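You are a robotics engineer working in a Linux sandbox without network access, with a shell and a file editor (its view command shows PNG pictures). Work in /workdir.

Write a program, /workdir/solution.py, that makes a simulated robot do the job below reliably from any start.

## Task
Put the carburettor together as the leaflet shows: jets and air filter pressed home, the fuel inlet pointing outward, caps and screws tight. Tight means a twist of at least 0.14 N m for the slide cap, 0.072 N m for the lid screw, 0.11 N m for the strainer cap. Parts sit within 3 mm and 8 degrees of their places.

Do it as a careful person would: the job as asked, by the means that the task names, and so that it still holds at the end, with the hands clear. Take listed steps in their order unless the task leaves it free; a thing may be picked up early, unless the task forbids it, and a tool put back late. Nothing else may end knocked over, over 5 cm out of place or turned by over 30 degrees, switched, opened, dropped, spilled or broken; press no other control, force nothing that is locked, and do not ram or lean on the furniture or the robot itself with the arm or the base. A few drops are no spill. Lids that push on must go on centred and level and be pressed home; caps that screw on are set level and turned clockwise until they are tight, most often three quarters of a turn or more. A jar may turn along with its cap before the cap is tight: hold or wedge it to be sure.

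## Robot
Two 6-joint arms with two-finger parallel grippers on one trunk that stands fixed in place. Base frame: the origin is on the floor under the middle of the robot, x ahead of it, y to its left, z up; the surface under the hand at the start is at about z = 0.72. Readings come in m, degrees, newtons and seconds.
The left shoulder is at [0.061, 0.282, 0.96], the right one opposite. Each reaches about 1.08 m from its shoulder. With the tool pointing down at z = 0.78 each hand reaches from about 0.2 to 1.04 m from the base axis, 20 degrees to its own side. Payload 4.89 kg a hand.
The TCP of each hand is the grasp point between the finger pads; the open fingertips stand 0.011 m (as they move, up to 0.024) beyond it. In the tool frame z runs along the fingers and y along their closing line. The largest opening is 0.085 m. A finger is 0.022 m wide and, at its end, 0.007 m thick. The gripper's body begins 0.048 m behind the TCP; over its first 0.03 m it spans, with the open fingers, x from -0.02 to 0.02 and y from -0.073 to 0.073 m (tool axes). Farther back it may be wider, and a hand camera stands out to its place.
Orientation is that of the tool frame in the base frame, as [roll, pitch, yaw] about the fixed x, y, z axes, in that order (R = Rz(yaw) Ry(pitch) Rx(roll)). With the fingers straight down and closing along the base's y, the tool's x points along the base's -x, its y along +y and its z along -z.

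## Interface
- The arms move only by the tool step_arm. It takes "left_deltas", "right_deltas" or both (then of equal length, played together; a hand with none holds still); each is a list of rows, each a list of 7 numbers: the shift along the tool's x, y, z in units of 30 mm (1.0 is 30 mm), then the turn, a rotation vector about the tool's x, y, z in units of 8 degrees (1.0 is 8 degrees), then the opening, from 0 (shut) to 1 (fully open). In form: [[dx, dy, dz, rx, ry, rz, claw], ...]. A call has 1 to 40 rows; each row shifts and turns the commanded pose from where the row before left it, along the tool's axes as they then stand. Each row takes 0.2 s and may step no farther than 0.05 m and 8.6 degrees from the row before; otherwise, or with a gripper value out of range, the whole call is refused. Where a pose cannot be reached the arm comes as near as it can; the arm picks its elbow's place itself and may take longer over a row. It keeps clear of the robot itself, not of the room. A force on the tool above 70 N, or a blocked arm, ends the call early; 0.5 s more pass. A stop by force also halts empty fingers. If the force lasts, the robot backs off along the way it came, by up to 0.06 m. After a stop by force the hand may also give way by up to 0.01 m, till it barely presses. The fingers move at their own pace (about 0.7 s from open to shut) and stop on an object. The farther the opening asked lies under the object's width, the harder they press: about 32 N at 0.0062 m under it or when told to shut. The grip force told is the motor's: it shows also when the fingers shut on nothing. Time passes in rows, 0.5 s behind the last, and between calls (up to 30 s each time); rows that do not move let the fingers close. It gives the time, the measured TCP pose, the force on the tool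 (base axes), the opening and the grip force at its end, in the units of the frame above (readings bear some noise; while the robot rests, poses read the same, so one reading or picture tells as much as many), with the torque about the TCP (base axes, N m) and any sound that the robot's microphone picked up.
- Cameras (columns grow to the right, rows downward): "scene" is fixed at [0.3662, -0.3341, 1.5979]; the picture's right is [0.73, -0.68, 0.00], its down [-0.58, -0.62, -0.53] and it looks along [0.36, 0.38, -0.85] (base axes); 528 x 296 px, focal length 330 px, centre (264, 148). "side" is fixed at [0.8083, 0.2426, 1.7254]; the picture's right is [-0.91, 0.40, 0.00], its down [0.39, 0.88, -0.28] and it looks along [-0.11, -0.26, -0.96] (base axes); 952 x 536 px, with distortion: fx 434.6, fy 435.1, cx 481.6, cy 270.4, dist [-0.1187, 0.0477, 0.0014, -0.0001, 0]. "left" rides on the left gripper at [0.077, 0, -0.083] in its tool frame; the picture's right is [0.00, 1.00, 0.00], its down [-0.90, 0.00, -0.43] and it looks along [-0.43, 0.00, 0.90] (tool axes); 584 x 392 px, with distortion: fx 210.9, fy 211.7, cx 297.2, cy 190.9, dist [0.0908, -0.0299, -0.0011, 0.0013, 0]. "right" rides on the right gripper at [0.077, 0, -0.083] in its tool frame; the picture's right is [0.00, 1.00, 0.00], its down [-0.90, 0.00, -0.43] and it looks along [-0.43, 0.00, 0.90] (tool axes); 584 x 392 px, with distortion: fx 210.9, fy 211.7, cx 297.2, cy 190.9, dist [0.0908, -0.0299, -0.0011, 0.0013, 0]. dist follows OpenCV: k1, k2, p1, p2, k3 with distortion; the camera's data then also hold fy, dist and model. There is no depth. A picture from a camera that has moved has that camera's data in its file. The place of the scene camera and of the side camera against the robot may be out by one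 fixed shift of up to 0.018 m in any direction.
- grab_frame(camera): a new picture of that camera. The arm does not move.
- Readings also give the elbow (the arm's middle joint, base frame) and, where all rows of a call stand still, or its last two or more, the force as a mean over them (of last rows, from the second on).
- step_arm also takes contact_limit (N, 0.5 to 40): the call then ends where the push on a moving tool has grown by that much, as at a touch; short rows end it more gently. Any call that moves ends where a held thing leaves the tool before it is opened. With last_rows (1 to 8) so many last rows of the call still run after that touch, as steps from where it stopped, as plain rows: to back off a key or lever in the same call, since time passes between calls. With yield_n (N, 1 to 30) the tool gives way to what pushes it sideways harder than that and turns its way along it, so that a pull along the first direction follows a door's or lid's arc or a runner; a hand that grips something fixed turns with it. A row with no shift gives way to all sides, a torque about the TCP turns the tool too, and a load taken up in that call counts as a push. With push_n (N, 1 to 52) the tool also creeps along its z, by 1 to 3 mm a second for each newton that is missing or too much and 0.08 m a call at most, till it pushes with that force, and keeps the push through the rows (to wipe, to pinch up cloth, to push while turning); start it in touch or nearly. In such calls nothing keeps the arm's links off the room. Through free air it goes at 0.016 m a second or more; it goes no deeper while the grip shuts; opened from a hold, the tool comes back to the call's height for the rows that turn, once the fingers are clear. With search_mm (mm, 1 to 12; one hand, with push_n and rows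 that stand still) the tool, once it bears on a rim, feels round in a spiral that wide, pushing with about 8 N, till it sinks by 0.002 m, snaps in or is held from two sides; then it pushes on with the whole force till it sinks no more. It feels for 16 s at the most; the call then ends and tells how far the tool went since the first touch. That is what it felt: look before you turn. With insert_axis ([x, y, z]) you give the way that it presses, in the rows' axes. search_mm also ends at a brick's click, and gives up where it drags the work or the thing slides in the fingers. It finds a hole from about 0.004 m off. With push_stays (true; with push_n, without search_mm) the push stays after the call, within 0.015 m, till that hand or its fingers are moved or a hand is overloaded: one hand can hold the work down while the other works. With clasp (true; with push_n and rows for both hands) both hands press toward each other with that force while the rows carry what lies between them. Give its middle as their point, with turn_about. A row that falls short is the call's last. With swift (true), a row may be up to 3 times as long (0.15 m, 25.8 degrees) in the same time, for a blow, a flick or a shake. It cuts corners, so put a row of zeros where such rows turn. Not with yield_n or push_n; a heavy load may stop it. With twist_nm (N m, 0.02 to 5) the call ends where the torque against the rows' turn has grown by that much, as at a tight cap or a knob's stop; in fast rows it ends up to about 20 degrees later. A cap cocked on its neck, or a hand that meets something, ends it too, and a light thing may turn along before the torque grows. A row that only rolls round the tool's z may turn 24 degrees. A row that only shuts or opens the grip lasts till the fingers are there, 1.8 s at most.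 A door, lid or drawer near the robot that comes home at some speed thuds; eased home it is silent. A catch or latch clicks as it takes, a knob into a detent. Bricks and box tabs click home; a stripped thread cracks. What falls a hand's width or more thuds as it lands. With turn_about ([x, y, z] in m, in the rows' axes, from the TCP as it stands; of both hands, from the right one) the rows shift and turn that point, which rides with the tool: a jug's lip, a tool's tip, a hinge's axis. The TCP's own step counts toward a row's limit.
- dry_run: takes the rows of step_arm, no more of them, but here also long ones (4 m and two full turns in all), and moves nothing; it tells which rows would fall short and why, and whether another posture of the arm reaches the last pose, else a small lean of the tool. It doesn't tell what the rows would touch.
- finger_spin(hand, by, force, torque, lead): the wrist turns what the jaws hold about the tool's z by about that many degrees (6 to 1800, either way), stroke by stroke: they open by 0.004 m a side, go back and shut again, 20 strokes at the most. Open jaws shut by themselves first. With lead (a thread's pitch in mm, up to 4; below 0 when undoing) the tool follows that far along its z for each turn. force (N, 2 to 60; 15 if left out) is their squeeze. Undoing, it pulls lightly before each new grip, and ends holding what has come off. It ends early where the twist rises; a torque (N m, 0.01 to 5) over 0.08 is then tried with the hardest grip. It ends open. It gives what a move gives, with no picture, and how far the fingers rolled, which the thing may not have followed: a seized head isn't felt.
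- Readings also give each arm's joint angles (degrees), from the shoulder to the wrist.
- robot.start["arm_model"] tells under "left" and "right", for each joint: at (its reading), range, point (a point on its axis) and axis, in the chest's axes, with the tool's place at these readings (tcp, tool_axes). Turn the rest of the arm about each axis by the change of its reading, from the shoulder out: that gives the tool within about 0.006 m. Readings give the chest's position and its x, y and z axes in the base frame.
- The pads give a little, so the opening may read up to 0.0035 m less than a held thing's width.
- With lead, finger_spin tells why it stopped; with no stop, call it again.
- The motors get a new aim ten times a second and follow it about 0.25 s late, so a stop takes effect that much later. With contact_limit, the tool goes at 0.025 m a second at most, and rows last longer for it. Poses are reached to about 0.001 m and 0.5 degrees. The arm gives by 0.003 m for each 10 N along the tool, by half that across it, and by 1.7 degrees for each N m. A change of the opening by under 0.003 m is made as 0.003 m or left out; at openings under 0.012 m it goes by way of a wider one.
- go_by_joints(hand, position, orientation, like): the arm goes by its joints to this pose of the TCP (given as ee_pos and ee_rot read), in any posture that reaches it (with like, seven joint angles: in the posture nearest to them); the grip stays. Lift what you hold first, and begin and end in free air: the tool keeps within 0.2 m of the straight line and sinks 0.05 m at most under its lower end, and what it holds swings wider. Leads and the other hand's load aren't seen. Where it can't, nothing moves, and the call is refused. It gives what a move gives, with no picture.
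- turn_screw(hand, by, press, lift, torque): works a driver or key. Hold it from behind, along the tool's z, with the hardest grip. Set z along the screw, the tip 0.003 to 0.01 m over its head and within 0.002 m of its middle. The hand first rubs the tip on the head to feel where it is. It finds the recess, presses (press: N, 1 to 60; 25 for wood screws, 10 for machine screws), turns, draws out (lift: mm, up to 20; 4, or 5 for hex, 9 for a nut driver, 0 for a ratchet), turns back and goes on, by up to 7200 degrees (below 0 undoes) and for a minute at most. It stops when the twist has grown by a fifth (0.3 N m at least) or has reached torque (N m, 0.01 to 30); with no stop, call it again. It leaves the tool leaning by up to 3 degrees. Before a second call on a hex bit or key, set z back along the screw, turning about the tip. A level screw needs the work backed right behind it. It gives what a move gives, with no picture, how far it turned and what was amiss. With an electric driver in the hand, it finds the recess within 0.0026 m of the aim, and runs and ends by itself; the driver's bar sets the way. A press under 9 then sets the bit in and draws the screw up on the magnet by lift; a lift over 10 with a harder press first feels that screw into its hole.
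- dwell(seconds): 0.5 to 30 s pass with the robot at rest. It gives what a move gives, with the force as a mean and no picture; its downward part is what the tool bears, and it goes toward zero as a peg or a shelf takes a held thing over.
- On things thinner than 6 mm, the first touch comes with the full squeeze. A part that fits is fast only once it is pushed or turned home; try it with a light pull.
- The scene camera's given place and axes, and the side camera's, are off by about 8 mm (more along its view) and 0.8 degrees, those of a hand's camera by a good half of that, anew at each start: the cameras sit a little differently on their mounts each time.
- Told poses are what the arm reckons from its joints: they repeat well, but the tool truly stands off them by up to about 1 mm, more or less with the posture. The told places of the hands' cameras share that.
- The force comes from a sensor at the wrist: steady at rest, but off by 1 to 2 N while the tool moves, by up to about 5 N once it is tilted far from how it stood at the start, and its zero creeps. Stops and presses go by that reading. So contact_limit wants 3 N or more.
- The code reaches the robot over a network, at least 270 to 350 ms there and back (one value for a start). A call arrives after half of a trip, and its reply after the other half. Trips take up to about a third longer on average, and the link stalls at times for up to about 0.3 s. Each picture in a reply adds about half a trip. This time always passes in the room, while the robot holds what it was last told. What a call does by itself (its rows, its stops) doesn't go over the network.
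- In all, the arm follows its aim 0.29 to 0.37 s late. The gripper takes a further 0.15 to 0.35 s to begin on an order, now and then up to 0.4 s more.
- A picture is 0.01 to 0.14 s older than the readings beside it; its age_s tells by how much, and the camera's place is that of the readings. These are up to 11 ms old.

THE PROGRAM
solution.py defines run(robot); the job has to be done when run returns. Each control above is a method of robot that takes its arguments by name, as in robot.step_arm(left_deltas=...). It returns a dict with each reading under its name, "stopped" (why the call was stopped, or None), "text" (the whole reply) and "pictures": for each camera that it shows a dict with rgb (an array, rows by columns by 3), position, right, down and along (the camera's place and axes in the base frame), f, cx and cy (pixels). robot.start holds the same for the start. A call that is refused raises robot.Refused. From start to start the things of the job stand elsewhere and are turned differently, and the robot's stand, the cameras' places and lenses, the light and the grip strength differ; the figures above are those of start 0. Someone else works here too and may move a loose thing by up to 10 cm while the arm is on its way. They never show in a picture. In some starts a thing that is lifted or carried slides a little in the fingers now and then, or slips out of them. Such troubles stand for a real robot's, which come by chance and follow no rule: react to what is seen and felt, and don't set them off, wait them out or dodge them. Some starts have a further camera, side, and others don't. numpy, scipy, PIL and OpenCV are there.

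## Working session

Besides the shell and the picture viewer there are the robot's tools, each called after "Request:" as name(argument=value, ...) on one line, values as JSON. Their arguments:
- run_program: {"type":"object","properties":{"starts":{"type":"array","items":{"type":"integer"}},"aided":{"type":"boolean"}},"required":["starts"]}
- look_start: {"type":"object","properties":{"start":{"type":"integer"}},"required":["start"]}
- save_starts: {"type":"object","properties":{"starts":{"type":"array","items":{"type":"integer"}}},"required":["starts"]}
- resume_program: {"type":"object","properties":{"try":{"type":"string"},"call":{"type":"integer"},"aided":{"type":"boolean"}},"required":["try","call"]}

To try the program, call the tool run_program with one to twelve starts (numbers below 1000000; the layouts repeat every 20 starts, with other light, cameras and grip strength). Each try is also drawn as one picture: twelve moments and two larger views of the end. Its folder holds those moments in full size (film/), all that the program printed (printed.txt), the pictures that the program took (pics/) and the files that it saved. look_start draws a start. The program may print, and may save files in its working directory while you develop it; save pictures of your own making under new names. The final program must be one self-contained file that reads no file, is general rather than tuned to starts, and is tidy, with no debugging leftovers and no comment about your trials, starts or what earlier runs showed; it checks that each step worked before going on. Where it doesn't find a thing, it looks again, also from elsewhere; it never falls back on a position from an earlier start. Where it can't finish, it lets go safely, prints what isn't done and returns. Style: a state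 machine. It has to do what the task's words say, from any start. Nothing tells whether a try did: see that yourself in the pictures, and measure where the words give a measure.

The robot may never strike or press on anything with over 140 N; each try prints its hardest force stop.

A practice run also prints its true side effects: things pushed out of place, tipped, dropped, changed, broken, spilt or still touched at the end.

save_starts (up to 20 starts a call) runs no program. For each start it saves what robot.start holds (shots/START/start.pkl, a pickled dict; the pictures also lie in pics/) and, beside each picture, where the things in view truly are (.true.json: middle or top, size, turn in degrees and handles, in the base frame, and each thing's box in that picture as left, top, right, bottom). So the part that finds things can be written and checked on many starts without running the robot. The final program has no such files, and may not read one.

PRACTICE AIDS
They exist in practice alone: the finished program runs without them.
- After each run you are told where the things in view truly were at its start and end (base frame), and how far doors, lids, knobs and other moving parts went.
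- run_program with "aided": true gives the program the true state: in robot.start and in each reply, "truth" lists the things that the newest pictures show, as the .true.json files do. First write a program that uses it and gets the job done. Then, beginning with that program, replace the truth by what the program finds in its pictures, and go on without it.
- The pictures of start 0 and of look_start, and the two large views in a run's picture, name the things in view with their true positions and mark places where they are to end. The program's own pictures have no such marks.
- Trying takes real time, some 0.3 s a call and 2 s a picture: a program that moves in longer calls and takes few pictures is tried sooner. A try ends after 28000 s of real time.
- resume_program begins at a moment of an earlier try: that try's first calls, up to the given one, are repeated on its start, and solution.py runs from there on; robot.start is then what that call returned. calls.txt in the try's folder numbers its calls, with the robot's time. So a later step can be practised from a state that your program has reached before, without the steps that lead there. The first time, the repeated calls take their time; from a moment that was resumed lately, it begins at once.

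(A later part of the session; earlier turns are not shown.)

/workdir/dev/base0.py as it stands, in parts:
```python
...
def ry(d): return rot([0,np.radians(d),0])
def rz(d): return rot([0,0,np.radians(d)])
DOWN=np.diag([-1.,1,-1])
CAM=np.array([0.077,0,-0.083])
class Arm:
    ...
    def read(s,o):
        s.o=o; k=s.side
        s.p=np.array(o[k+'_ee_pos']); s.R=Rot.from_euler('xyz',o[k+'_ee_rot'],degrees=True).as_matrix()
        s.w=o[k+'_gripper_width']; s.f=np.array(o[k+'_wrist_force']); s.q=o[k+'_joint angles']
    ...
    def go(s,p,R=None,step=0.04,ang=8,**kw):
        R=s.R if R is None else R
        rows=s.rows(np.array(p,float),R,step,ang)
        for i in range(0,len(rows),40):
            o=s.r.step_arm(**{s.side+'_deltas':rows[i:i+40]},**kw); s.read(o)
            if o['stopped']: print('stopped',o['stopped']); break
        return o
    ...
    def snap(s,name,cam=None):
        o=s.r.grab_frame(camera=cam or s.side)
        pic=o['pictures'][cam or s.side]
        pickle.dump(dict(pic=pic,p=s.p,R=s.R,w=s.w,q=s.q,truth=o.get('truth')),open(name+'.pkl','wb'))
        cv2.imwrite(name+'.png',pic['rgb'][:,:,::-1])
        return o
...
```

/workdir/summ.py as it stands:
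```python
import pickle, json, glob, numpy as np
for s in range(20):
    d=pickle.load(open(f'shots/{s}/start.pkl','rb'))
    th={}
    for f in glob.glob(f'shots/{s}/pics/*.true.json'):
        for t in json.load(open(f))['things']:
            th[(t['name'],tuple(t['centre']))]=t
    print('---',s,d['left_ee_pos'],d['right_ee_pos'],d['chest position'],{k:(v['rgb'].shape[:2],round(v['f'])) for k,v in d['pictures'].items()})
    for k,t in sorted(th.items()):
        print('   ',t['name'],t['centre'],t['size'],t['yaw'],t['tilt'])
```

```bash
cd /workdir; ls -R runs/003_start7; cut -c1-300 runs/003_start7/printed.txt; cat runs/003_start7/calls.txt | cut -c1-200
```

```text
runs/003_start7:
calls.txt
film
film.png
leaf0.pkl
leaf0.png
leaf1.pkl
leaf1.png
leaf2.pkl
leaf2.png
pics
printed.txt
solution.py

runs/003_start7/film:
00_0s.png
01_0s.png
02_5s.png
03_5s.png
04_5s.png
05_5s.png
06_10s.png
07_10s.png
08_10s.png
09_10s.png
10_11s.png
11_11s.png

runs/003_start7/pics:
000_left.json
000_left.png
000_right.json
000_right.png
000_scene.json
000_scene.png
000_side.json
000_side.png
003_right.json
003_right.png
006_right.json
006_right.png
008_right.json
008_right.png
/workdir/runs/003_start7
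[{'name': 'throttle slide', 'centre': [0.751, -0.034, 0.75], 'size': [0.019, 0.019, 0.036], 'yaw': 150.0, 'tilt': 0, 'foot_top_z': [0.732, 0.768]}, {'name': 'slide spring', 'centre': [0.739, 0.048, 0.748], 'size': [0.011, 0.011, 0.032], 'yaw': -102.0, 'tilt': 0, 'foot_top_z': [0.732, 0.764]}, {'name
0.48851609230041504 clock: 1.9
left_ee_pos: [0.6, 0.4501, 0.9997]
left_ee_rot: [-179.8, 0.1, 180.0]
left_wrist_force: [0.3, 0.0, -0.1]
left_moment: [0.01, 0.02, 0.01]
left_gripper_width: 0.0851
left_grasp_force: 0.1
left_joint angles: [-17.6, 7.8, 0.0, 103.0, 110.8, 89.8, -17.6]
left_elbow: [0.1169, 0.4309, 1.381]
right_ee_pos: [0.5353, -0.166, 1.0849]
right_ee_rot: [180.0, 0.0, -180.0]
right_wrist_force: [0.2, 0.1, 0.1]
right_moment: [-0.02, 0.02, 0.01]
right_gripper_width: 0.0851
right_grasp_force: 0.0
right_joint angles: [13.7, 4.6, 0.0, 93.7, 98.3, 90.0, 13.7]
right_elbow: [0.0909, -0.4051, 1.384]
left joints allow a turn about the tool's z of: [150.0, -190.0]
chest position: [-0.0, -0.0, 0.9599]
chest axes: [[1.0, 0.0001, 0.0], [-0.0001, 1.0, 0.0], [0.0, 0.0, 1.0]] dict_keys(['stopped', 'text', 'clock', 'left_ee_pos', 'left_ee_rot', 'left_wrist_force', 'left_moment', 'left_gripper_width', 'left_grasp_force', 'left_joint angles', 'left_elbow', 'right_ee_pos', 'right_ee_rot', 'right_wrist_for
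[ 7.993e-01 -4.000e-04  8.992e-01] [179.8, 39.6, 179.9] [24.9, 46.4, 0.0, 79.0, 162.3, 105.5, 19.8] 4.9
0.48162031173706055 taken [{'name': 'throttle slide', 'centre': [0.751, -0.034, 0.75], 'size': [0.019, 0.019, 0.036], 'yaw': 150.0, 'tilt': 0, 'foot_top_z': [0.732, 0.768]}, {'name': 'slide spring', 'centre': [0.739, 0.048, 0.748], 'size': [0.011, 0.011, 0.032], 'yaw': -102.0, 'tilt': 0, 'foot_top_z
[0.8006 0.0993 0.9014] [-180.0, 40.3, -180.0] [31.8, 53.7, 0.0, 64.3, 153.8, 109.9, 25.2] 7.8
0.39367175102233887 taken [{'name': 'throttle slide', 'centre': [0.751, -0.034, 0.75], 'size': [0.019, 0.019, 0.036], 'yaw': 150.0, 'tilt': 0, 'foot_top_z': [0.732, 0.768]}, {'name': 'slide spring', 'centre': [0.739, 0.048, 0.748], 'size': [0.011, 0.011, 0.032], 'yaw': -102.0, 'tilt': 0, 'foot_top_z
[0.7997 0.2    0.8993] [-179.8, 40.0, -180.0] [37.7, 64.4, 0.0, 42.6, 140.4, 113.3, 30.6] 9.9
0.44730043411254883 taken [{'name': 'throttle slide', 'centre': [0.751, -0.034, 0.75], 'size': [0.019, 0.019, 0.036], 'yaw': 150.0, 'tilt': 0, 'foot_top_z': [0.732, 0.768]}, {'name': 'slide spring', 'centre': [0.739, 0.048, 0.748], 'size': [0.011, 0.011, 0.032], 'yaw': -102.0, 'tilt': 0, 'foot_top_z
1 1.9 s step_arm
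2 4.9 s step_arm
3 5.2 s grab_frame
4 7.8 s step_arm
5 8.1 s grab_frame
6 9.9 s step_arm
7 10.3 s grab_frame
```

View /workdir/runs/003_start7/film.png

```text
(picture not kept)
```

```bash
cd /workdir; cat > dev/cam.py <<'E'
import numpy as np, cv2, pickle
class Cam:
    def __init__(s,pic):
        s.c=np.array(pic['position'],float); M=np.array([pic['right'],pic['down'],pic['along']],float)
        u,_,v=np.linalg.svd(M); s.M=u@v
        s.K=np.array([[pic['f'],0,pic['cx']],[0,pic.get('fy',pic['f']),pic['cy']],[0,0,1.]]); s.d=np.array(pic.get('dist',np.zeros(5)),float)
        s.rgb=pic['rgb']
    def proj(s,P):
        P=np.asarray(P,float); q=(P-s.c)@s.M.T; x=q[...,0]/q[...,2]; y=q[...,1]/q[...,2]
        r=x*x+y*y; k1,k2,p1,p2,k3=s.d; g=1+k1*r+k2*r*r+k3*r**3
        u=x*g+2*p1*x*y+p2*(r+2*x*x); v=y*g+p1*(r+2*y*y)+2*p2*x*y
        bad=(q[...,2]<0.005)|(r>3.0)
        out=np.stack([u*s.K[0,0]+s.K[0,2],v*s.K[1,1]+s.K[1,2]],-1); out[bad]=-1e4
        return out
    def ray(s,uv):
        uv=np.asarray(uv,float).reshape(-1,1,2)
        n=cv2.undistortPointsIter(uv,s.K,s.d,None,None,(3,30,1e-9)).reshape(-1,2)
        d=np.c_[n,np.ones(len(n))]@s.M
        return d/np.linalg.norm(d,axis=1,keepdims=True)
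def load(f):
    d=pickle.load(open(f,'rb')); c=Cam(d['pic']); c.meta=d; return c
def tri(cs,ds):
    A=np.zeros((3,3));b=np.zeros(3)
    for c,d in zip(cs,ds):
        P=np.eye(3)-np.outer(d,d);A+=P;b+=P@c
    return np.linalg.solve(A,b)
E
cat > tmp/t.py <<'E'
import sys; sys.path.insert(0,'dev')
from cam import *
a=load('runs/003_start7/leaf1.pkl');b=load('runs/003_start7/leaf2.pkl')
s=cv2.SIFT_create()
ka,da=s.detectAndCompute(a.rgb,None);kb,db=s.detectAndCompute(b.rgb,None)
m=[x for x,y in cv2.BFMatcher().knnMatch(da,db,k=2) if x.distance<0.7*y.distance]
P=[]
for x in m:
    ra=a.ray(ka[x.queryIdx].pt)[0];rb=b.ray(kb[x.trainIdx].pt)[0]
    p=tri([a.c,b.c],[ra,rb])
    if np.linalg.norm(a.proj(p)-ka[x.queryIdx].pt)<1 and 0.75<p[0]<1 and p[2]>0.73: P.append(p)
P=np.array(P);print(len(P));c=P.mean(0);u,s,v=np.linalg.svd(P-c);print(c,v[2],s)
E
python3 tmp/t.py
```

```text
133
[0.84344818 0.16106946 0.81807953] [-0.86334821  0.00203715  0.50460451] [1.34931437 0.54335351 0.11468304]
```

```bash
cd /workdir; cat > dev/e1.py <<'E'
def run(robot):
    L=Arm(robot,'left'); R=Arm(robot,'right')
    n=np.array([-0.866,0,0.5]); up=np.array([0.5,0,0.866]); o0=np.array([0.7865,0.147,0.72])
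    L.go([0.6,0.5,1.05]); R.go([0.6,-0.3,1.05])
    k=0
    for A,ys in ((R,[-0.17,-0.10,-0.03]),(L,[0.17,0.10,0.03])):
        Rt=ry(-50)@DOWN
        A.go(o0+0.2*up+0.1*n+[0,ys[0],0],Rt)
        for y in ys:
            for h in (0.15,0.2,0.25,0.30,0.35):
                A.go(o0+h*up+0.022*n+[0,y,0],Rt)
                robot.dwell(seconds=0.5)
                A.snap(f'leaf{k}');k+=1
        A.go(o0+0.3*up+0.15*n+[0,ys[0]*2,0],Rt)
E
cat dev/base0.py dev/e1.py > solution.py
```

```text
(no output)
```

Request:
run_program(starts=[7])

```text
start 7: the program ran to its end; ended at 116 s after 96 calls; force stops 0; side effects: none; picture: runs/004_start7/film.png
truly, at the start (base frame, m): throttle slide middle [0.751, -0.034, 0.75], turned 150.0 degrees; slide spring middle [0.739, 0.048, 0.748], turned -102.0 degrees; float middle [0.669, 0.238, 0.749], turned -136.0 degrees; lid gasket middle [0.69, 0.325, 0.745], turned -90.0 degrees; chamber lid middle [0.612, 0.466, 0.748], turned 121.0 degrees; fuel strainer middle [0.721, 0.405, 0.742], turned 147.0 degrees; slide cap middle [0.726, -0.185, 0.743], turned 61.0 degrees; main jet middle [0.619, -0.086, 0.737], turned -62.0 degrees; idle jet middle [0.752, -0.104, 0.736], turned 23.0 degrees; air filter middle [0.64, -0.213, 0.753], turned -15.0 degrees; lid screw middle [0.701, 0.451, 0.735], turned 104.0 degrees; lid screw middle [0.697, 0.473, 0.735], turned 51.0 degrees; strainer cap middle [0.56, 0.25, 0.741], turned -24.0 degrees; carburettor body middle [0.64, 0.1, 0.775], turned -90.0 degrees; carburettor board middle [0.625, 0.1, 0.739], turned -90.0 degrees; leaflet middle [0.881, 0.147, 0.853], turned -90.0 degrees
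truly, at the end (base frame, m): throttle slide middle [0.751, -0.034, 0.75], turned 150.0 degrees; slide spring middle [0.739, 0.048, 0.748], turned -102.0 degrees; float middle [0.669, 0.238, 0.749], turned -136.0 degrees; lid gasket middle [0.69, 0.325, 0.745], turned -90.0 degrees; chamber lid middle [0.612, 0.466, 0.748], turned 121.0 degrees; fuel strainer middle [0.721, 0.405, 0.742], turned 147.0 degrees; slide cap middle [0.726, -0.185, 0.743], turned 61.0 degrees; main jet middle [0.619, -0.086, 0.737], turned -62.0 degrees; idle jet middle [0.752, -0.104, 0.736], turned 23.0 degrees; air filter middle [0.64, -0.213, 0.753], turned -15.0 degrees; lid screw middle [0.701, 0.451, 0.735], turned 104.0 degrees; lid screw middle [0.697, 0.473, 0.735], turned 51.0 degrees; strainer cap middle [0.56, 0.25, 0.741], turned -24.0 degrees; cross screwdriver middle [0.53, -0.135, 0.747], turned -90.0 degrees; leaflet middle [0.881, 0.147, 0.853], turned -90.0 degrees; mudguard middle [0.803, -0.548, 0.789], turned -90.0 degrees
```

```bash
cd /workdir; cat > tmp/t.py <<'E'
import sys; sys.path.insert(0,'dev')
from cam import *
cs=[load(f'runs/004_start7/leaf{k}.pkl') for k in range(30)]
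n=np.array([-0.866,0,0.5]); up=np.array([0.5,0,0.866]); o0=np.array([0.7865,0.147,0.72])
res=0.0002
W=0.42;H=0.305
tiles=[]
for r,(h0,h1) in enumerate([(0.175,0.275),(0.09,0.19),(0.0,0.10)]):
  row=[]
  for c in range(5):
    y0=0.21-c*0.081+0.0;
    ys=y0-np.arange(0,0.096,res); hs=h1-np.arange(0,h1-h0-1e-9,res)[:500]
    P=o0+hs[:,None,None]*up+ys[None,:,None]*np.array([0,1,0])
    best=None
    for cam in cs:
        uv=cam.proj(P[::20,::20])
        ok=(uv[...,0]>0)&(uv[...,0]<583)&(uv[...,1]>0)&((uv[...,1]<232)|((uv[...,1]<320)&(abs(uv[...,0]-297)<85)))
        area=cv2.contourArea(np.float32([uv[0,0],uv[0,-1],uv[-1,-1],uv[-1,0]]))
        sc=ok.mean()**8*min(area,1e5)
        if best is None or sc>best[0]: best=(sc,cam)
    uv=best[1].proj(P).astype(np.float32)
    t=cv2.remap(best[1].rgb,uv[...,0],uv[...,1],cv2.INTER_CUBIC)[:,:,::-1]
    t=np.clip(t*(235/np.percentile(t,90)),0,255).astype(np.uint8)
    row.append(t)
  tiles.append(np.hstack(row))
im=np.vstack(tiles); cv2.imwrite('tmp/leaf.png',im);print(im.shape)
E
python3 tmp/t.py
```

```text
(1500, 2400, 3)
```

View /workdir/tmp/leaf.png

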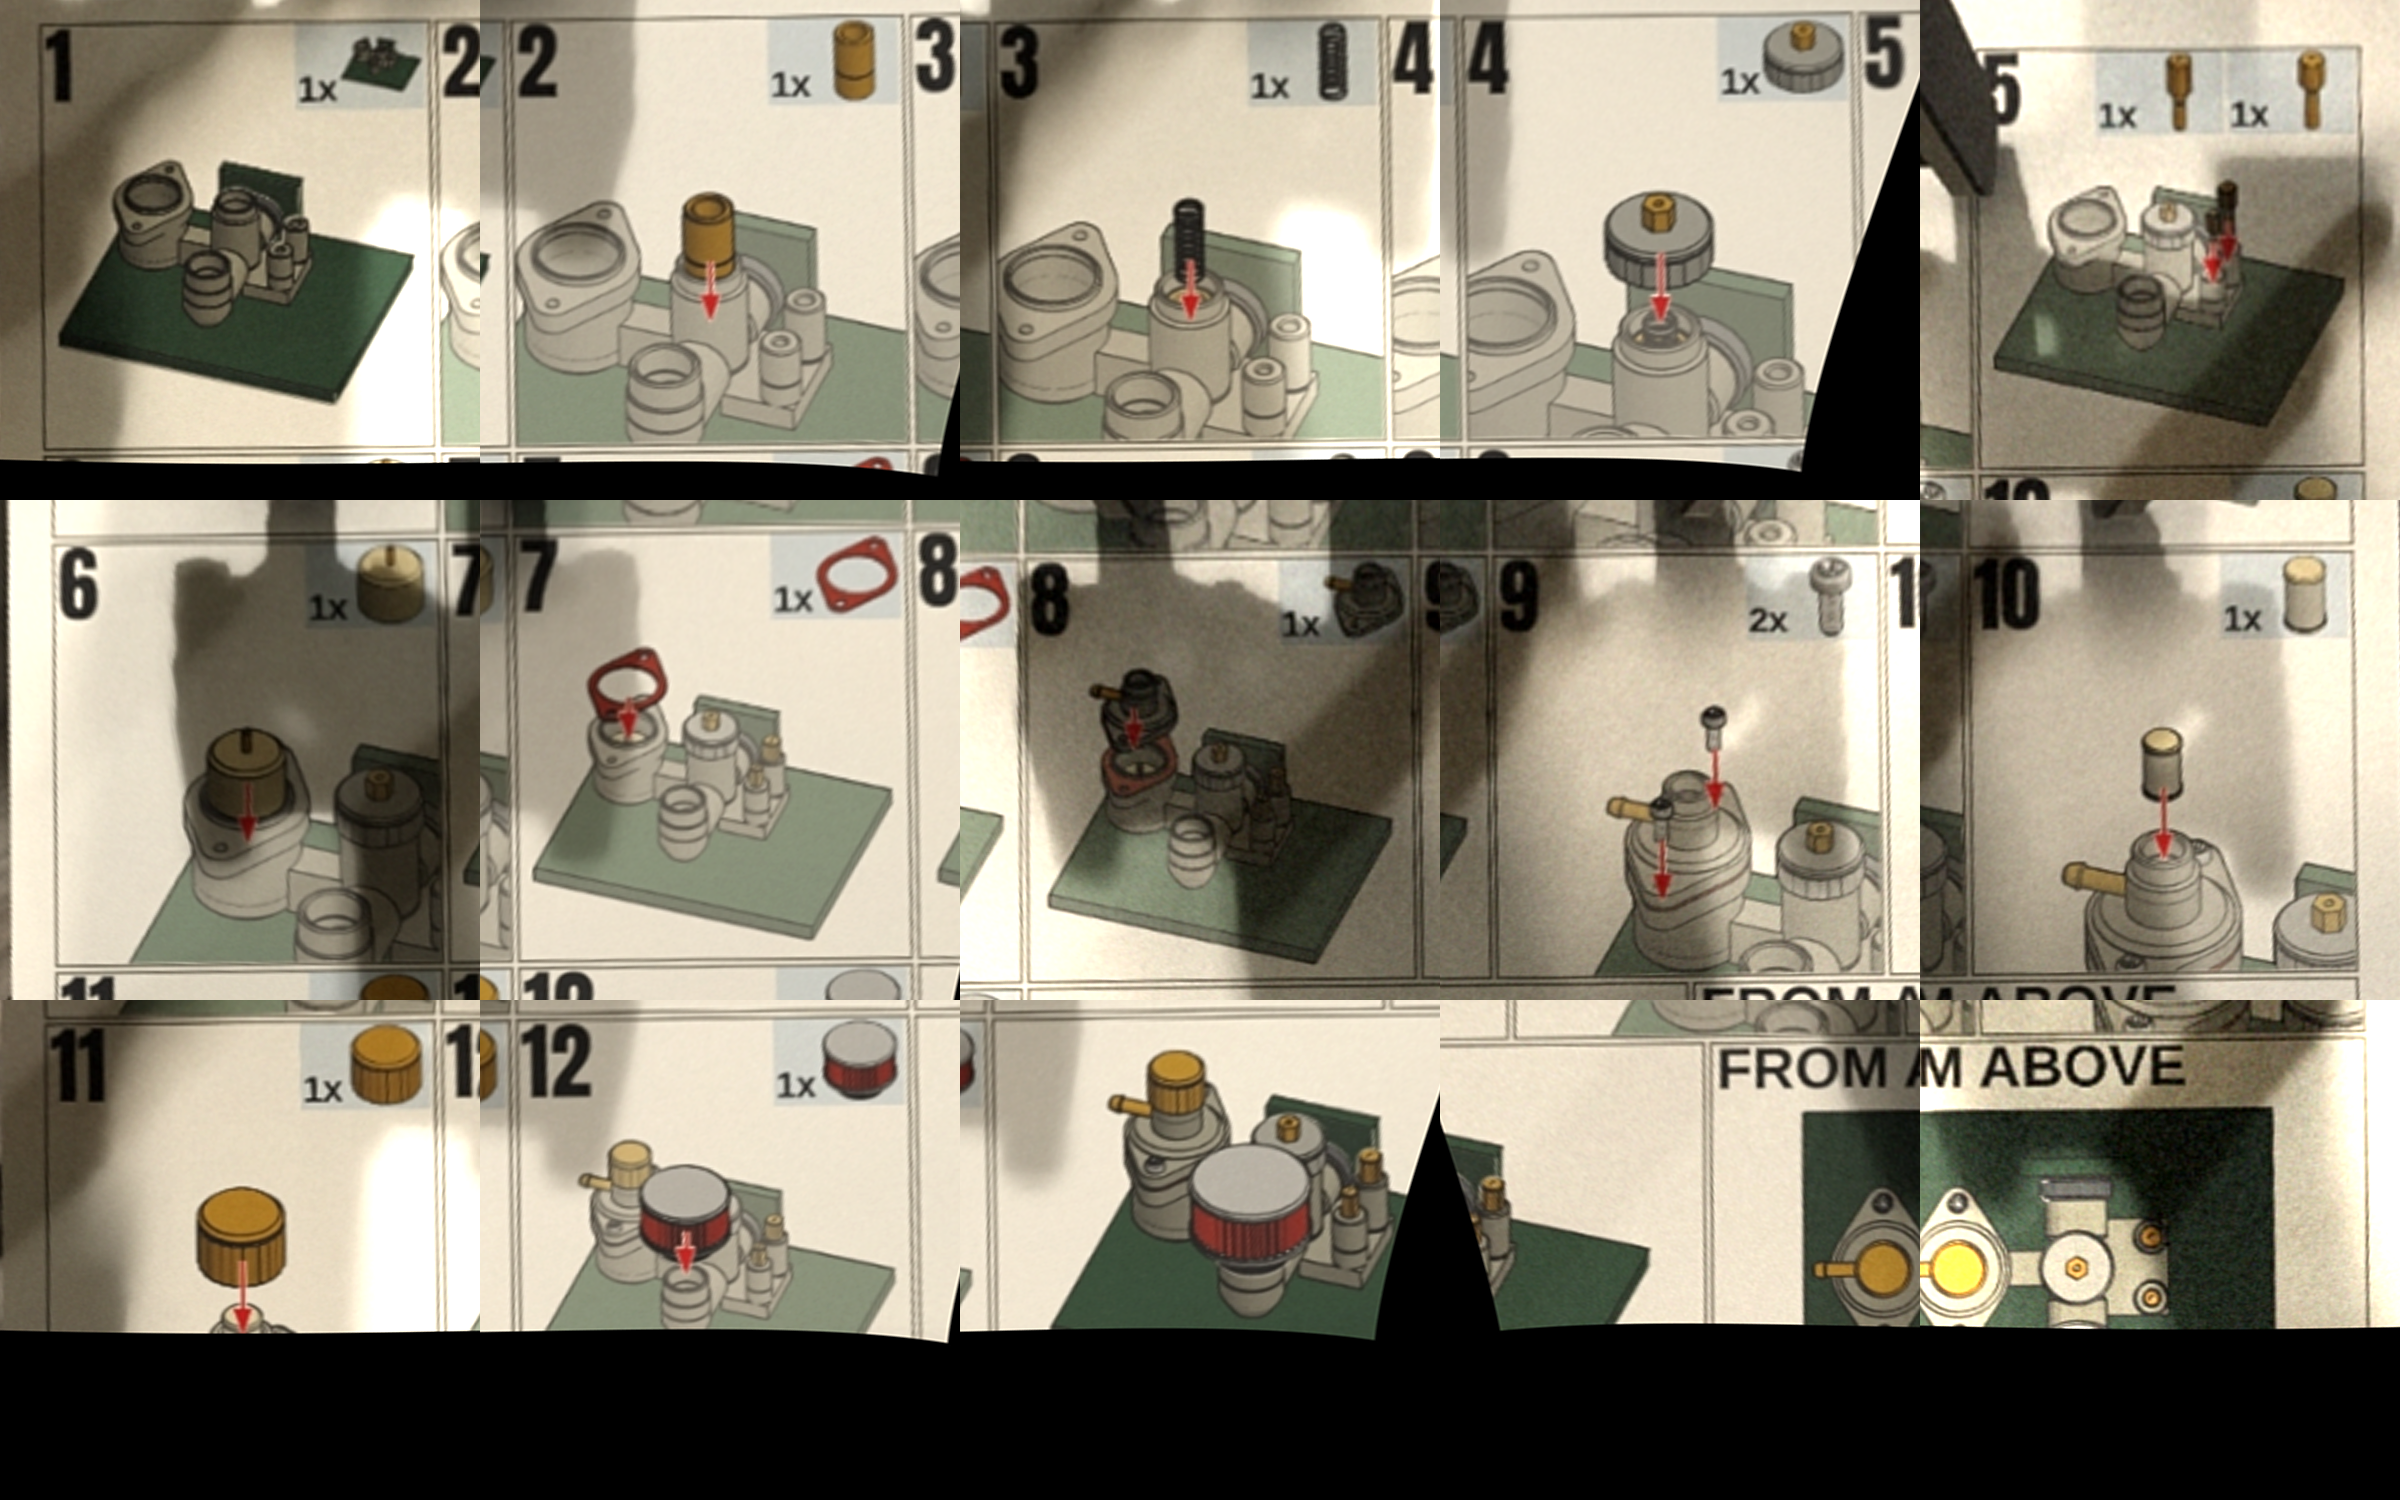

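```bash
cd /workdir
cat > dev/e1.py <<'E'
def run(robot):
    L=Arm(robot,'left'); R=Arm(robot,'right')
    T={}
    for t in robot.start['truth']: T.setdefault(t['name'],[]).append(t)
    L.go([0.5,0.5,1.05]); R.go([0.5,-0.3,1.05])
    b=np.array(T['carburettor body'][0]['centre'])
    def view(A,name,target,dist,yaw,tilt):
        Rt=rz(yaw)@ry(tilt)@DOWN
        d=np.array([-0.2,0,0.98])
        p=np.array(target)-Rt@(d*dist+CAM)
        A.go(p,Rt); robot.dwell(seconds=0.5); A.read(robot.dwell(seconds=0.5)); A.snap(name)
    k=0
    tgt=b+[0,0,0.03]
    for yaw,tilt,dist in [(0,0,.2),(0,11,.14),(0,-20,.15),(0,-40,.16),(45,-40,.16),(90,-40,.16),(90,-15,.15),(90,11,.14),(135,11,.15),(45,11,.14),(-45,11,.14),(-90,11,.14),(-90,-15,.15),(-45,-30,.16),(0,11,.2)]:
        view(R,f'body{k}',tgt,dist,yaw,tilt);k+=1
    for name in ['throttle slide','slide spring','slide cap','main jet','idle jet','air filter']:
        c=np.array(T[name][0]['centre'])
        R.go(R.p*[1,1,0]+[0,0,0.9])
        R.go([c[0]-0.03,c[1],0.9],DOWN)
        for j,(yaw,tilt,dist) in enumerate([(0,0,.135),(0,-35,.15),(50,-35,.15),(50,0,.135)]):
            view(R,name.replace(' ','_')+str(j),c+[0,0,0.015],dist,yaw,tilt)
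    R.go(R.p*[1,1,0]+[0,0,0.95]);R.go([0.5,-0.3,1.05],DOWN)
    for name in ['strainer cap','float','lid gasket','chamber lid','fuel strainer','lid screw']:
        c=np.array(T[name][0]['centre'])
        L.go(L.p*[1,1,0]+[0,0,0.9])
        L.go([c[0]-0.03,c[1],0.9],DOWN)
        for j,(yaw,tilt,dist) in enumerate([(0,0,.135),(0,-35,.15),(-50,-35,.15),(-50,0,.135)]):
            view(L,name.replace(' ','_')+str(j),c+[0,0,0.015],dist,yaw,tilt)
E
cat dev/base0.py dev/e1.py > solution.py
```

```text
(no output)
```

Request:
run_program(starts=[4], aided=true)

```text
start 4: the program ran to its end; ended at 404 s after 280 calls; force stops 0; side effects: none; picture: runs/005_start4/film.png
truly, at the start (base frame, m): throttle slide middle [0.792, 0.137, 0.75], turned 97.0 degrees; slide spring middle [0.684, -0.113, 0.748], turned -175.0 degrees; float middle [0.779, 0.204, 0.749], turned -18.0 degrees; lid gasket middle [0.74, 0.275, 0.745], turned -90.0 degrees; chamber lid middle [0.827, 0.368, 0.742], turned 175.0 degrees; fuel strainer middle [0.741, 0.357, 0.742], turned -174.0 degrees; slide cap middle [0.825, -0.204, 0.737], turned 134.0 degrees; main jet middle [0.802, -0.061, 0.737], turned 6.0 degrees; idle jet middle [0.741, -0.083, 0.736], turned 49.0 degrees; air filter middle [0.723, -0.281, 0.753], turned -107.0 degrees; lid screw middle [0.625, 0.234, 0.735], turned 59.0 degrees; lid screw middle [0.584, 0.23, 0.735], turned -149.0 degrees; strainer cap middle [0.647, 0.435, 0.741], turned -58.0 degrees; cross screwdriver middle [0.58, -0.185, 0.747], turned -90.0 degrees; carburettor body middle [0.69, 0.05, 0.775], turned -90.0 degrees; carburettor board middle [0.675, 0.05, 0.739], turned -90.0 degrees
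truly, at the end (base frame, m): throttle slide middle [0.792, 0.137, 0.75], turned 97.0 degrees; slide spring middle [0.684, -0.113, 0.748], turned -175.0 degrees; float middle [0.779, 0.204, 0.749], turned -18.0 degrees; lid gasket middle [0.74, 0.275, 0.745], turned -90.0 degrees; chamber lid middle [0.827, 0.368, 0.742], turned 175.0 degrees; fuel strainer middle [0.741, 0.357, 0.742], turned -174.0 degrees; slide cap middle [0.825, -0.204, 0.737], turned 134.0 degrees; main jet middle [0.802, -0.061, 0.737], turned 6.0 degrees; idle jet middle [0.741, -0.083, 0.736], turned 49.0 degrees; air filter middle [0.723, -0.281, 0.753], turned -107.0 degrees; lid screw middle [0.625, 0.234, 0.735], turned 59.0 degrees; lid screw middle [0.584, 0.23, 0.735], turned -149.0 degrees; strainer cap middle [0.647, 0.435, 0.741], turned -58.0 degrees; carburettor body middle [0.69, 0.05, 0.775], turned -90.0 degrees; carburettor board middle [0.675, 0.05, 0.739], turned -90.0 degrees; leaflet middle [0.943, 0.09, 0.853], turned -89.0 degrees
stopped stopped in row 7 (left hand): the arm was blocked (forearm on something outside); the commanded pose is now the measured one
stopped stopped in row 3 (left hand): the arm was blocked (forearm on something outside); the commanded pose is now the measured one
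stopped stopped in row 2 (left hand): the arm was blocked; the commanded pose is now the measured one
stopped stopped in row 7 (left hand): the arm was blocked (forearm on something outside); the commanded pose is now the measured one
stopped stopped in row 7 (left hand): the arm was blocked (forearm on something outside); the commanded pose is now the measured one
```

```bash
cd /workdir; cat > dev/sheet.py <<'E'
import sys,cv2,numpy as np
# sheet.py out cols scale crop(x0,y0,x1,y1|-) files...
out,cols,sc,crop=sys.argv[1],int(sys.argv[2]),float(sys.argv[3]),sys.argv[4]
ims=[]
for f in sys.argv[5:]:
    im=cv2.imread(f)
    if crop!='-':
        a=[int(x) for x in crop.split(',')]; im=im[a[1]:a[3],a[0]:a[2]]
    im=cv2.resize(im,None,fx=sc,fy=sc,interpolation=cv2.INTER_CUBIC if sc>1 else cv2.INTER_AREA)
    cv2.putText(im,f.split('/')[-1][:-4],(3,14),0,0.5,(0,255,255),1); ims.append(im)
h=max(i.shape[0] for i in ims); w=max(i.shape[1] for i in ims)
ims=[np.pad(i,((0,h-i.shape[0]),(0,w-i.shape[1]),(0,0))) for i in ims]
while len(ims)%cols: ims.append(ims[0]*0)
cv2.imwrite(out,np.vstack([np.hstack(ims[i:i+cols]) for i in range(0,len(ims),cols)]))
E
r=runs/005_start4; python3 dev/sheet.py tmp/a.png 3 2 140,20,460,280 $r/body{1,2,3,4,5,6}.png; python3 -c "
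import pickle,glob
for n in ['strainer_cap','float','lid_gasket','chamber_lid','fuel_strainer','lid_screw']:
  for j in (2,3):
    d=pickle.load(open(f'$r/{n}{j}.pkl','rb')); print(n,j,d['p'],d['q'])
"
```

```text
strainer_cap 2 [0.6491 0.4325 0.8347] [-21.3, 26.7, 0.0, 129.8, 188.0, 73.7, -25.1]
strainer_cap 3 [0.6504 0.4301 0.8316] [-20.9, 26.7, 0.0, 129.1, 185.9, 74.1, -27.0]
float 2 [0.7805 0.2013 0.8419] [-2.1, 39.4, 0.0, 98.4, 161.8, 62.8, -46.0]
float 3 [0.8109 0.1661 0.8135] [8.9, 50.9, 0.0, 65.1, 115.9, 89.9, -41.0]
lid_gasket 2 [0.7412 0.2732 0.8392] [-9.1, 34.4, 0.0, 107.3, 161.7, 60.8, -53.7]
lid_gasket 3 [0.7721 0.2367 0.8097] [3.8, 43.9, 0.0, 79.2, 123.0, 89.7, -46.1]
chamber_lid 2 [0.8266 0.3485 0.8338] [-12.3, 41.6, 0.0, 95.7, 163.0, 65.8, -41.4]
chamber_lid 3 [0.8592 0.3298 0.8059] [-3.2, 52.9, 0.0, 62.6, 115.5, 89.9, -53.1]
fuel_strainer 2 [0.7414 0.3543 0.8358] [-15.8, 33.7, 0.0, 110.4, 166.0, 61.7, -50.4]
fuel_strainer 3 [0.7732 0.3196 0.8066] [-2.7, 42.4, 0.0, 82.8, 125.3, 90.0, -52.3]
lid_screw 2 [0.6259 0.2322 0.8299] [-6.4, 26.6, 0.0, 125.8, 173.6, 61.5, -51.1]
lid_screw 3 [0.6564 0.196  0.7994] [8.4, 34.2, 0.0, 99.4, 133.7, 89.8, -41.8]
```

View /workdir/tmp/a.png

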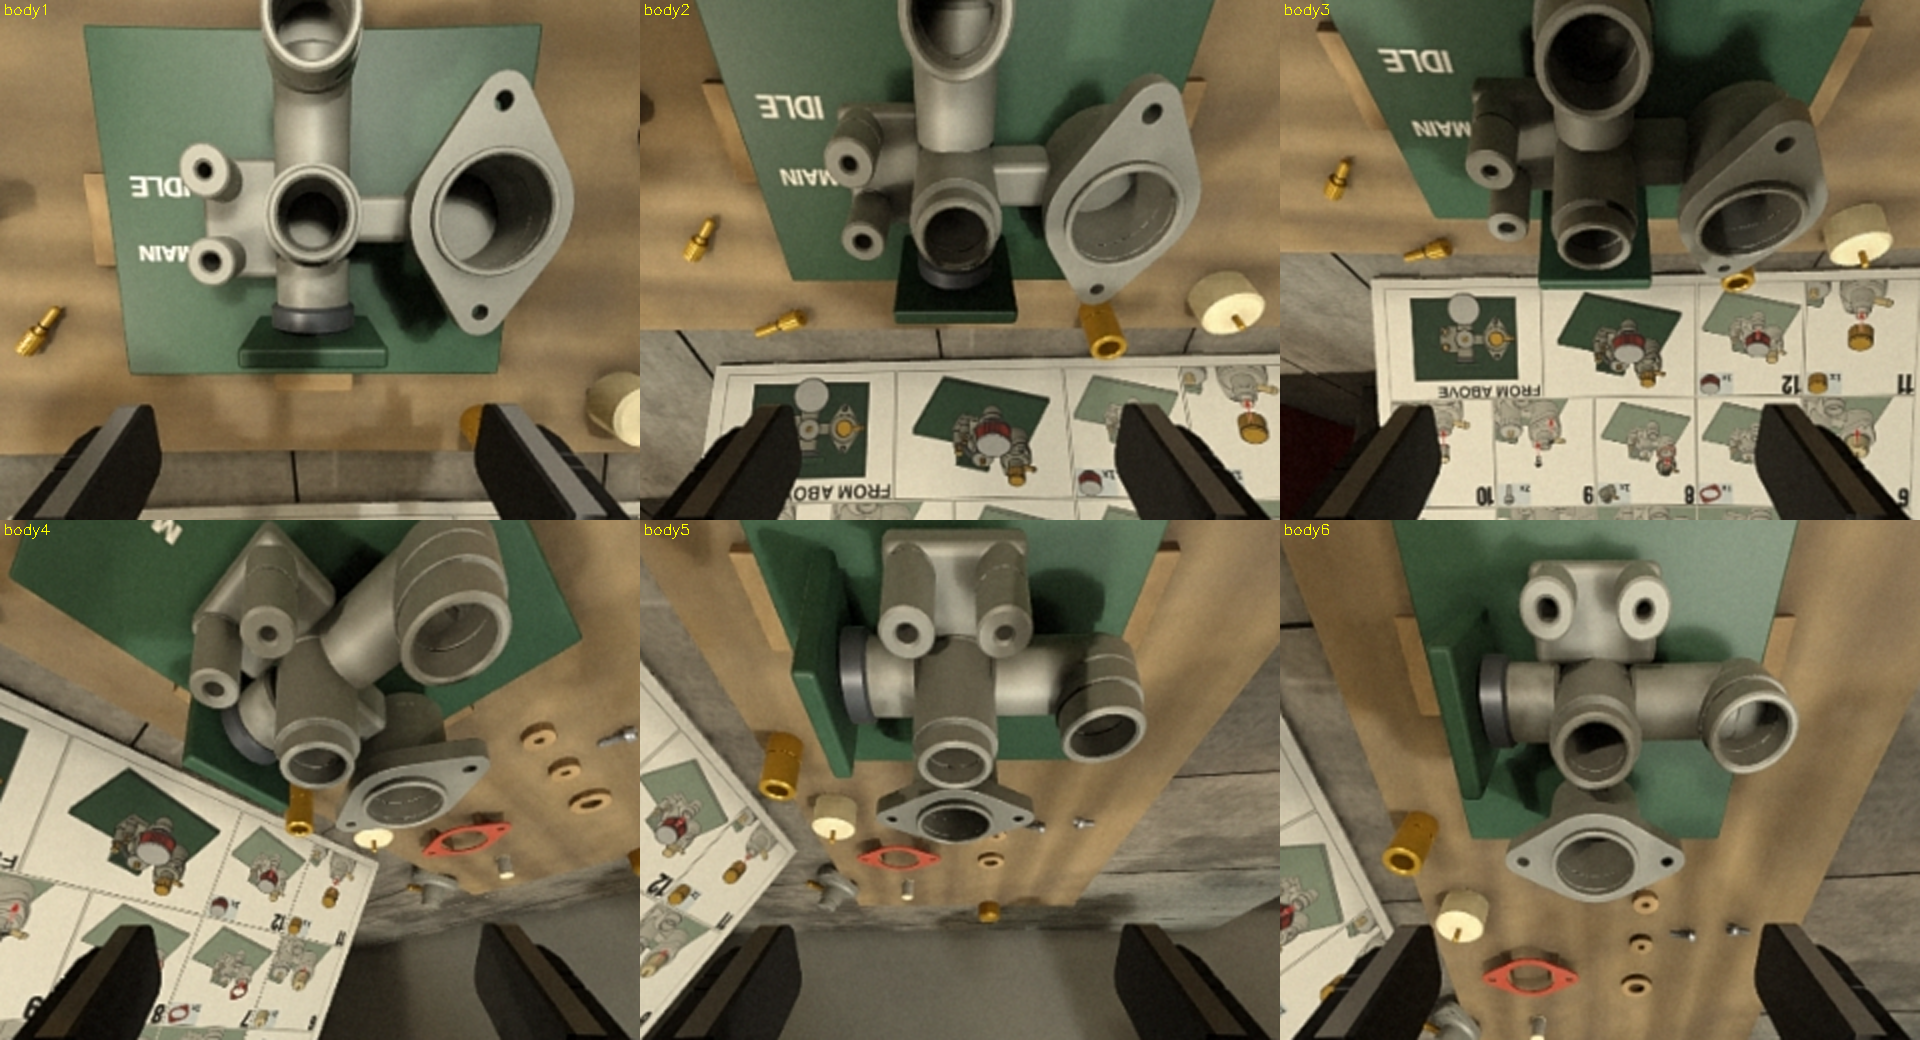

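```bash
cd /workdir; r=runs/005_start4; python3 dev/sheet.py tmp/a.png 8 2 237,75,357,205 $r/{throttle_slide,slide_spring,slide_cap,main_jet,idle_jet,air_filter,strainer_cap,float,lid_gasket,chamber_lid,fuel_strainer,lid_screw}{0,1,2,3}.png
```

```text
(no output)
```

View /workdir/tmp/a.png

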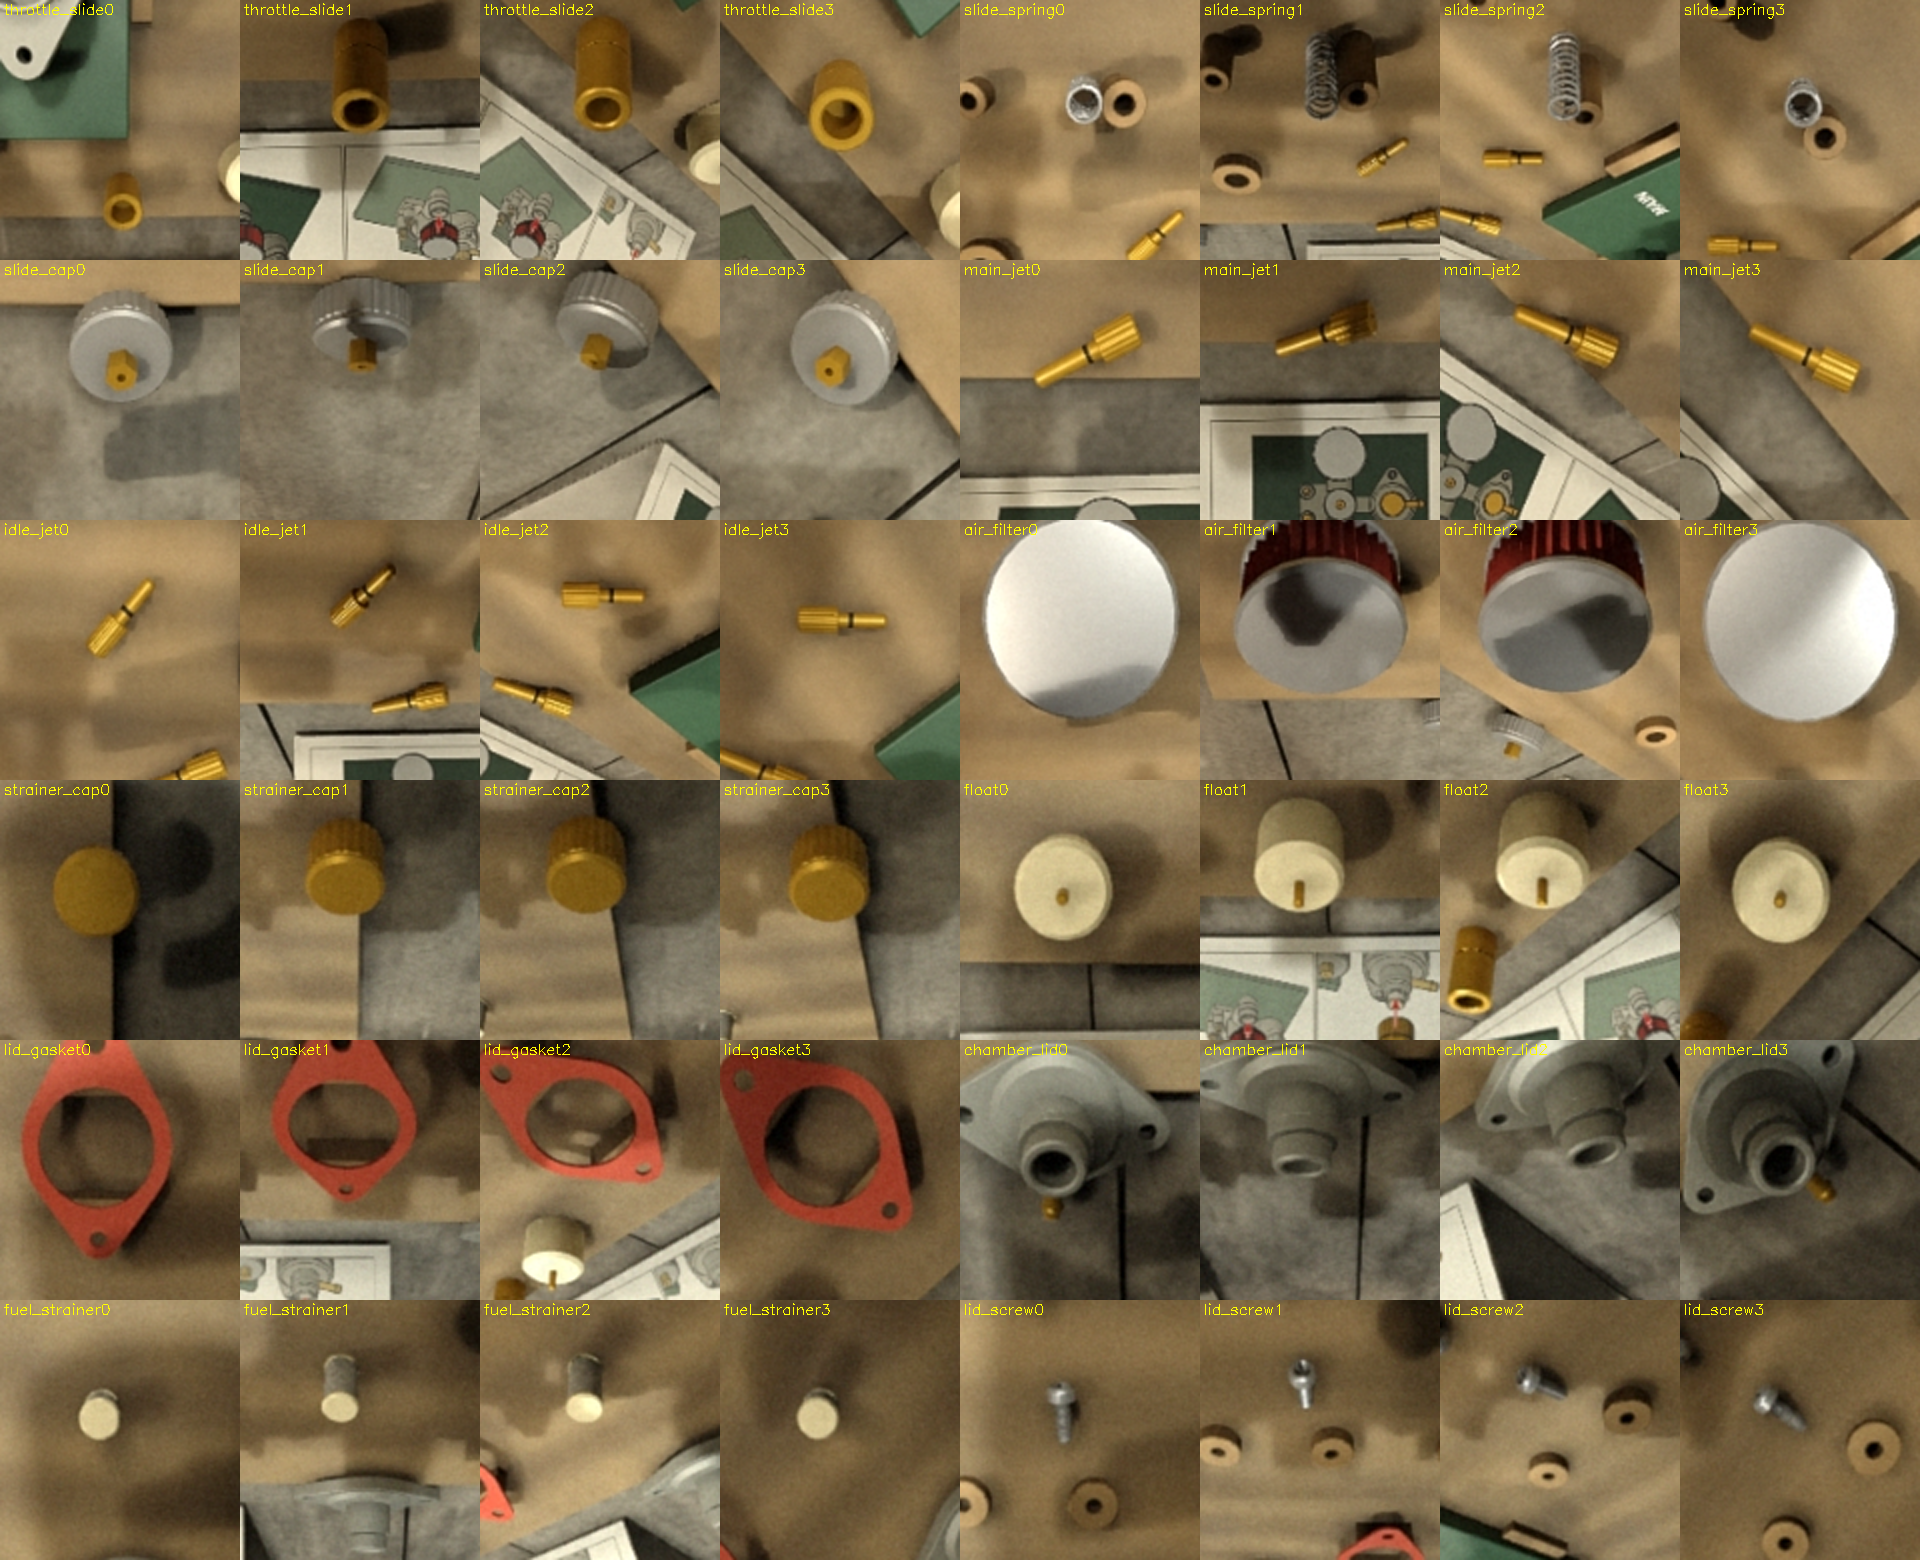

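```bash
cd /workdir; cat > dev/ba.py <<'E'
import sys,glob; sys.path.insert(0,'dev')
from cam import *
from scipy.spatial.transform import Rotation as Rot
from scipy.optimize import least_squares
def corrected(c,x):
    import copy
    d=copy.copy(c); d.c=c.c+c.M.T@x[:3]; d.M=Rot.from_rotvec(x[3:6]).as_matrix().T@c.M; return d
def matches(cs):
    s=cv2.SIFT_create(contrastThreshold=0.015); F=[]
    for c in cs:
        m=np.zeros(c.rgb.shape[:2],np.uint8); m[:230]=1; m[:330,230:365]=1
        k,d=s.detectAndCompute(cv2.resize(c.rgb,None,fx=1,fy=1),m); uv=np.array([p.pt for p in k])-0.25
        q=c.ray(uv)@c.M.T; F.append((q,d))
    out=[]
    for i in range(len(cs)):
        for j in range(i):
            if not 0.02<np.linalg.norm(cs[i].c-cs[j].c)<0.25: continue
            m=[x for x,y in cv2.BFMatcher().knnMatch(F[i][1],F[j][1],k=2) if x.distance<0.7*y.distance]
            if len(m)<8: continue
            out.append((i,j,F[i][0][[x.queryIdx for x in m]],F[j][0][[x.trainIdx for x in m]]))
    return out
def res(x,cs,M):
    cc=[corrected(c,x[:6]+(x[6+6*i:12+6*i] if len(x)>6 else 0)) for i,c in enumerate(cs)]; r=[]
    for i,j,a,b in M:
        a=a@cc[i].M; b=b@cc[j].M; t=cc[j].c-cc[i].c
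        na=np.cross(t,a); nb=np.cross(t,b)
        r.append(np.sum(na*b,1)/np.sqrt(np.sum(na*na,1)+np.sum(nb*nb,1))*211)
    if len(x)>6: r.append((x[6:].reshape(-1,6)/([3e-4]*3+[1e-3]*3)).ravel()*0.5)
    return np.concatenate(r)
def solve(cs,per=False):
    M=matches(cs); x=np.zeros(6)
    for sc in (5,1.5,0.4):
        x=least_squares(res,x,args=(cs,M),loss='cauchy',f_scale=sc,x_scale=1e-3).x
    r=res(x,cs,M); print(len(M),len(r),np.median(abs(r)),(x[:3]*1e3).round(2),np.degrees(x[3:]).round(3))
    if per:
        x=np.r_[x,np.zeros(6*len(cs))]
        x=least_squares(res,x,args=(cs,M),loss='cauchy',f_scale=0.5,x_scale=1e-3,max_nfev=15).x
        r=res(x,cs,M); print(np.median(abs(r)),(x[:3]*1e3).round(2),np.degrees(x[3:6]).round(3)); print((x[6:].reshape(-1,6)*([1e3]*3+[57.3]*3)).std(0))
    return x
if __name__=='__main__':
    r='runs/005_start4/'
    cs=[load(r+f'body{k}.pkl') for k in range(15)]
    x=solve(cs,True); np.save('tmp/xr.npy',x)
    cs=[load(r+f'{n}{k}.pkl') for n in ['throttle_slide','slide_spring','slide_cap','main_jet','idle_jet','air_filter'] for k in range(4)]
    solve(cs)
    cs=[load(r+f'{n}{k}.pkl') for n in ['strainer_cap','float','lid_gasket','chamber_lid','fuel_strainer','lid_screw'] for k in range(4)]
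    x=solve(cs); np.save('tmp/xl.npy',x)
E
time python3 dev/ba.py
```

```text
89 2910 0.5127120915808747 [-0.95  5.99  4.01] [0.257 0.219 0.285]
0.43001285283418605 [-1.04  5.98  3.89] [0.236 0.267 0.252]
[0.26749418 0.45826641 0.16310323 0.10804811 0.03618287 0.0229057 ]
179 4448 0.670010090073901 [-0.58  5.65  4.06] [0.195 0.084 0.259]
168 4247 0.39454193211878463 [ 6.32 -0.05  8.09] [-0.214  0.433 -0.486]
real	0m16.589s
user	0m23.732s
sys	0m0.835s
```

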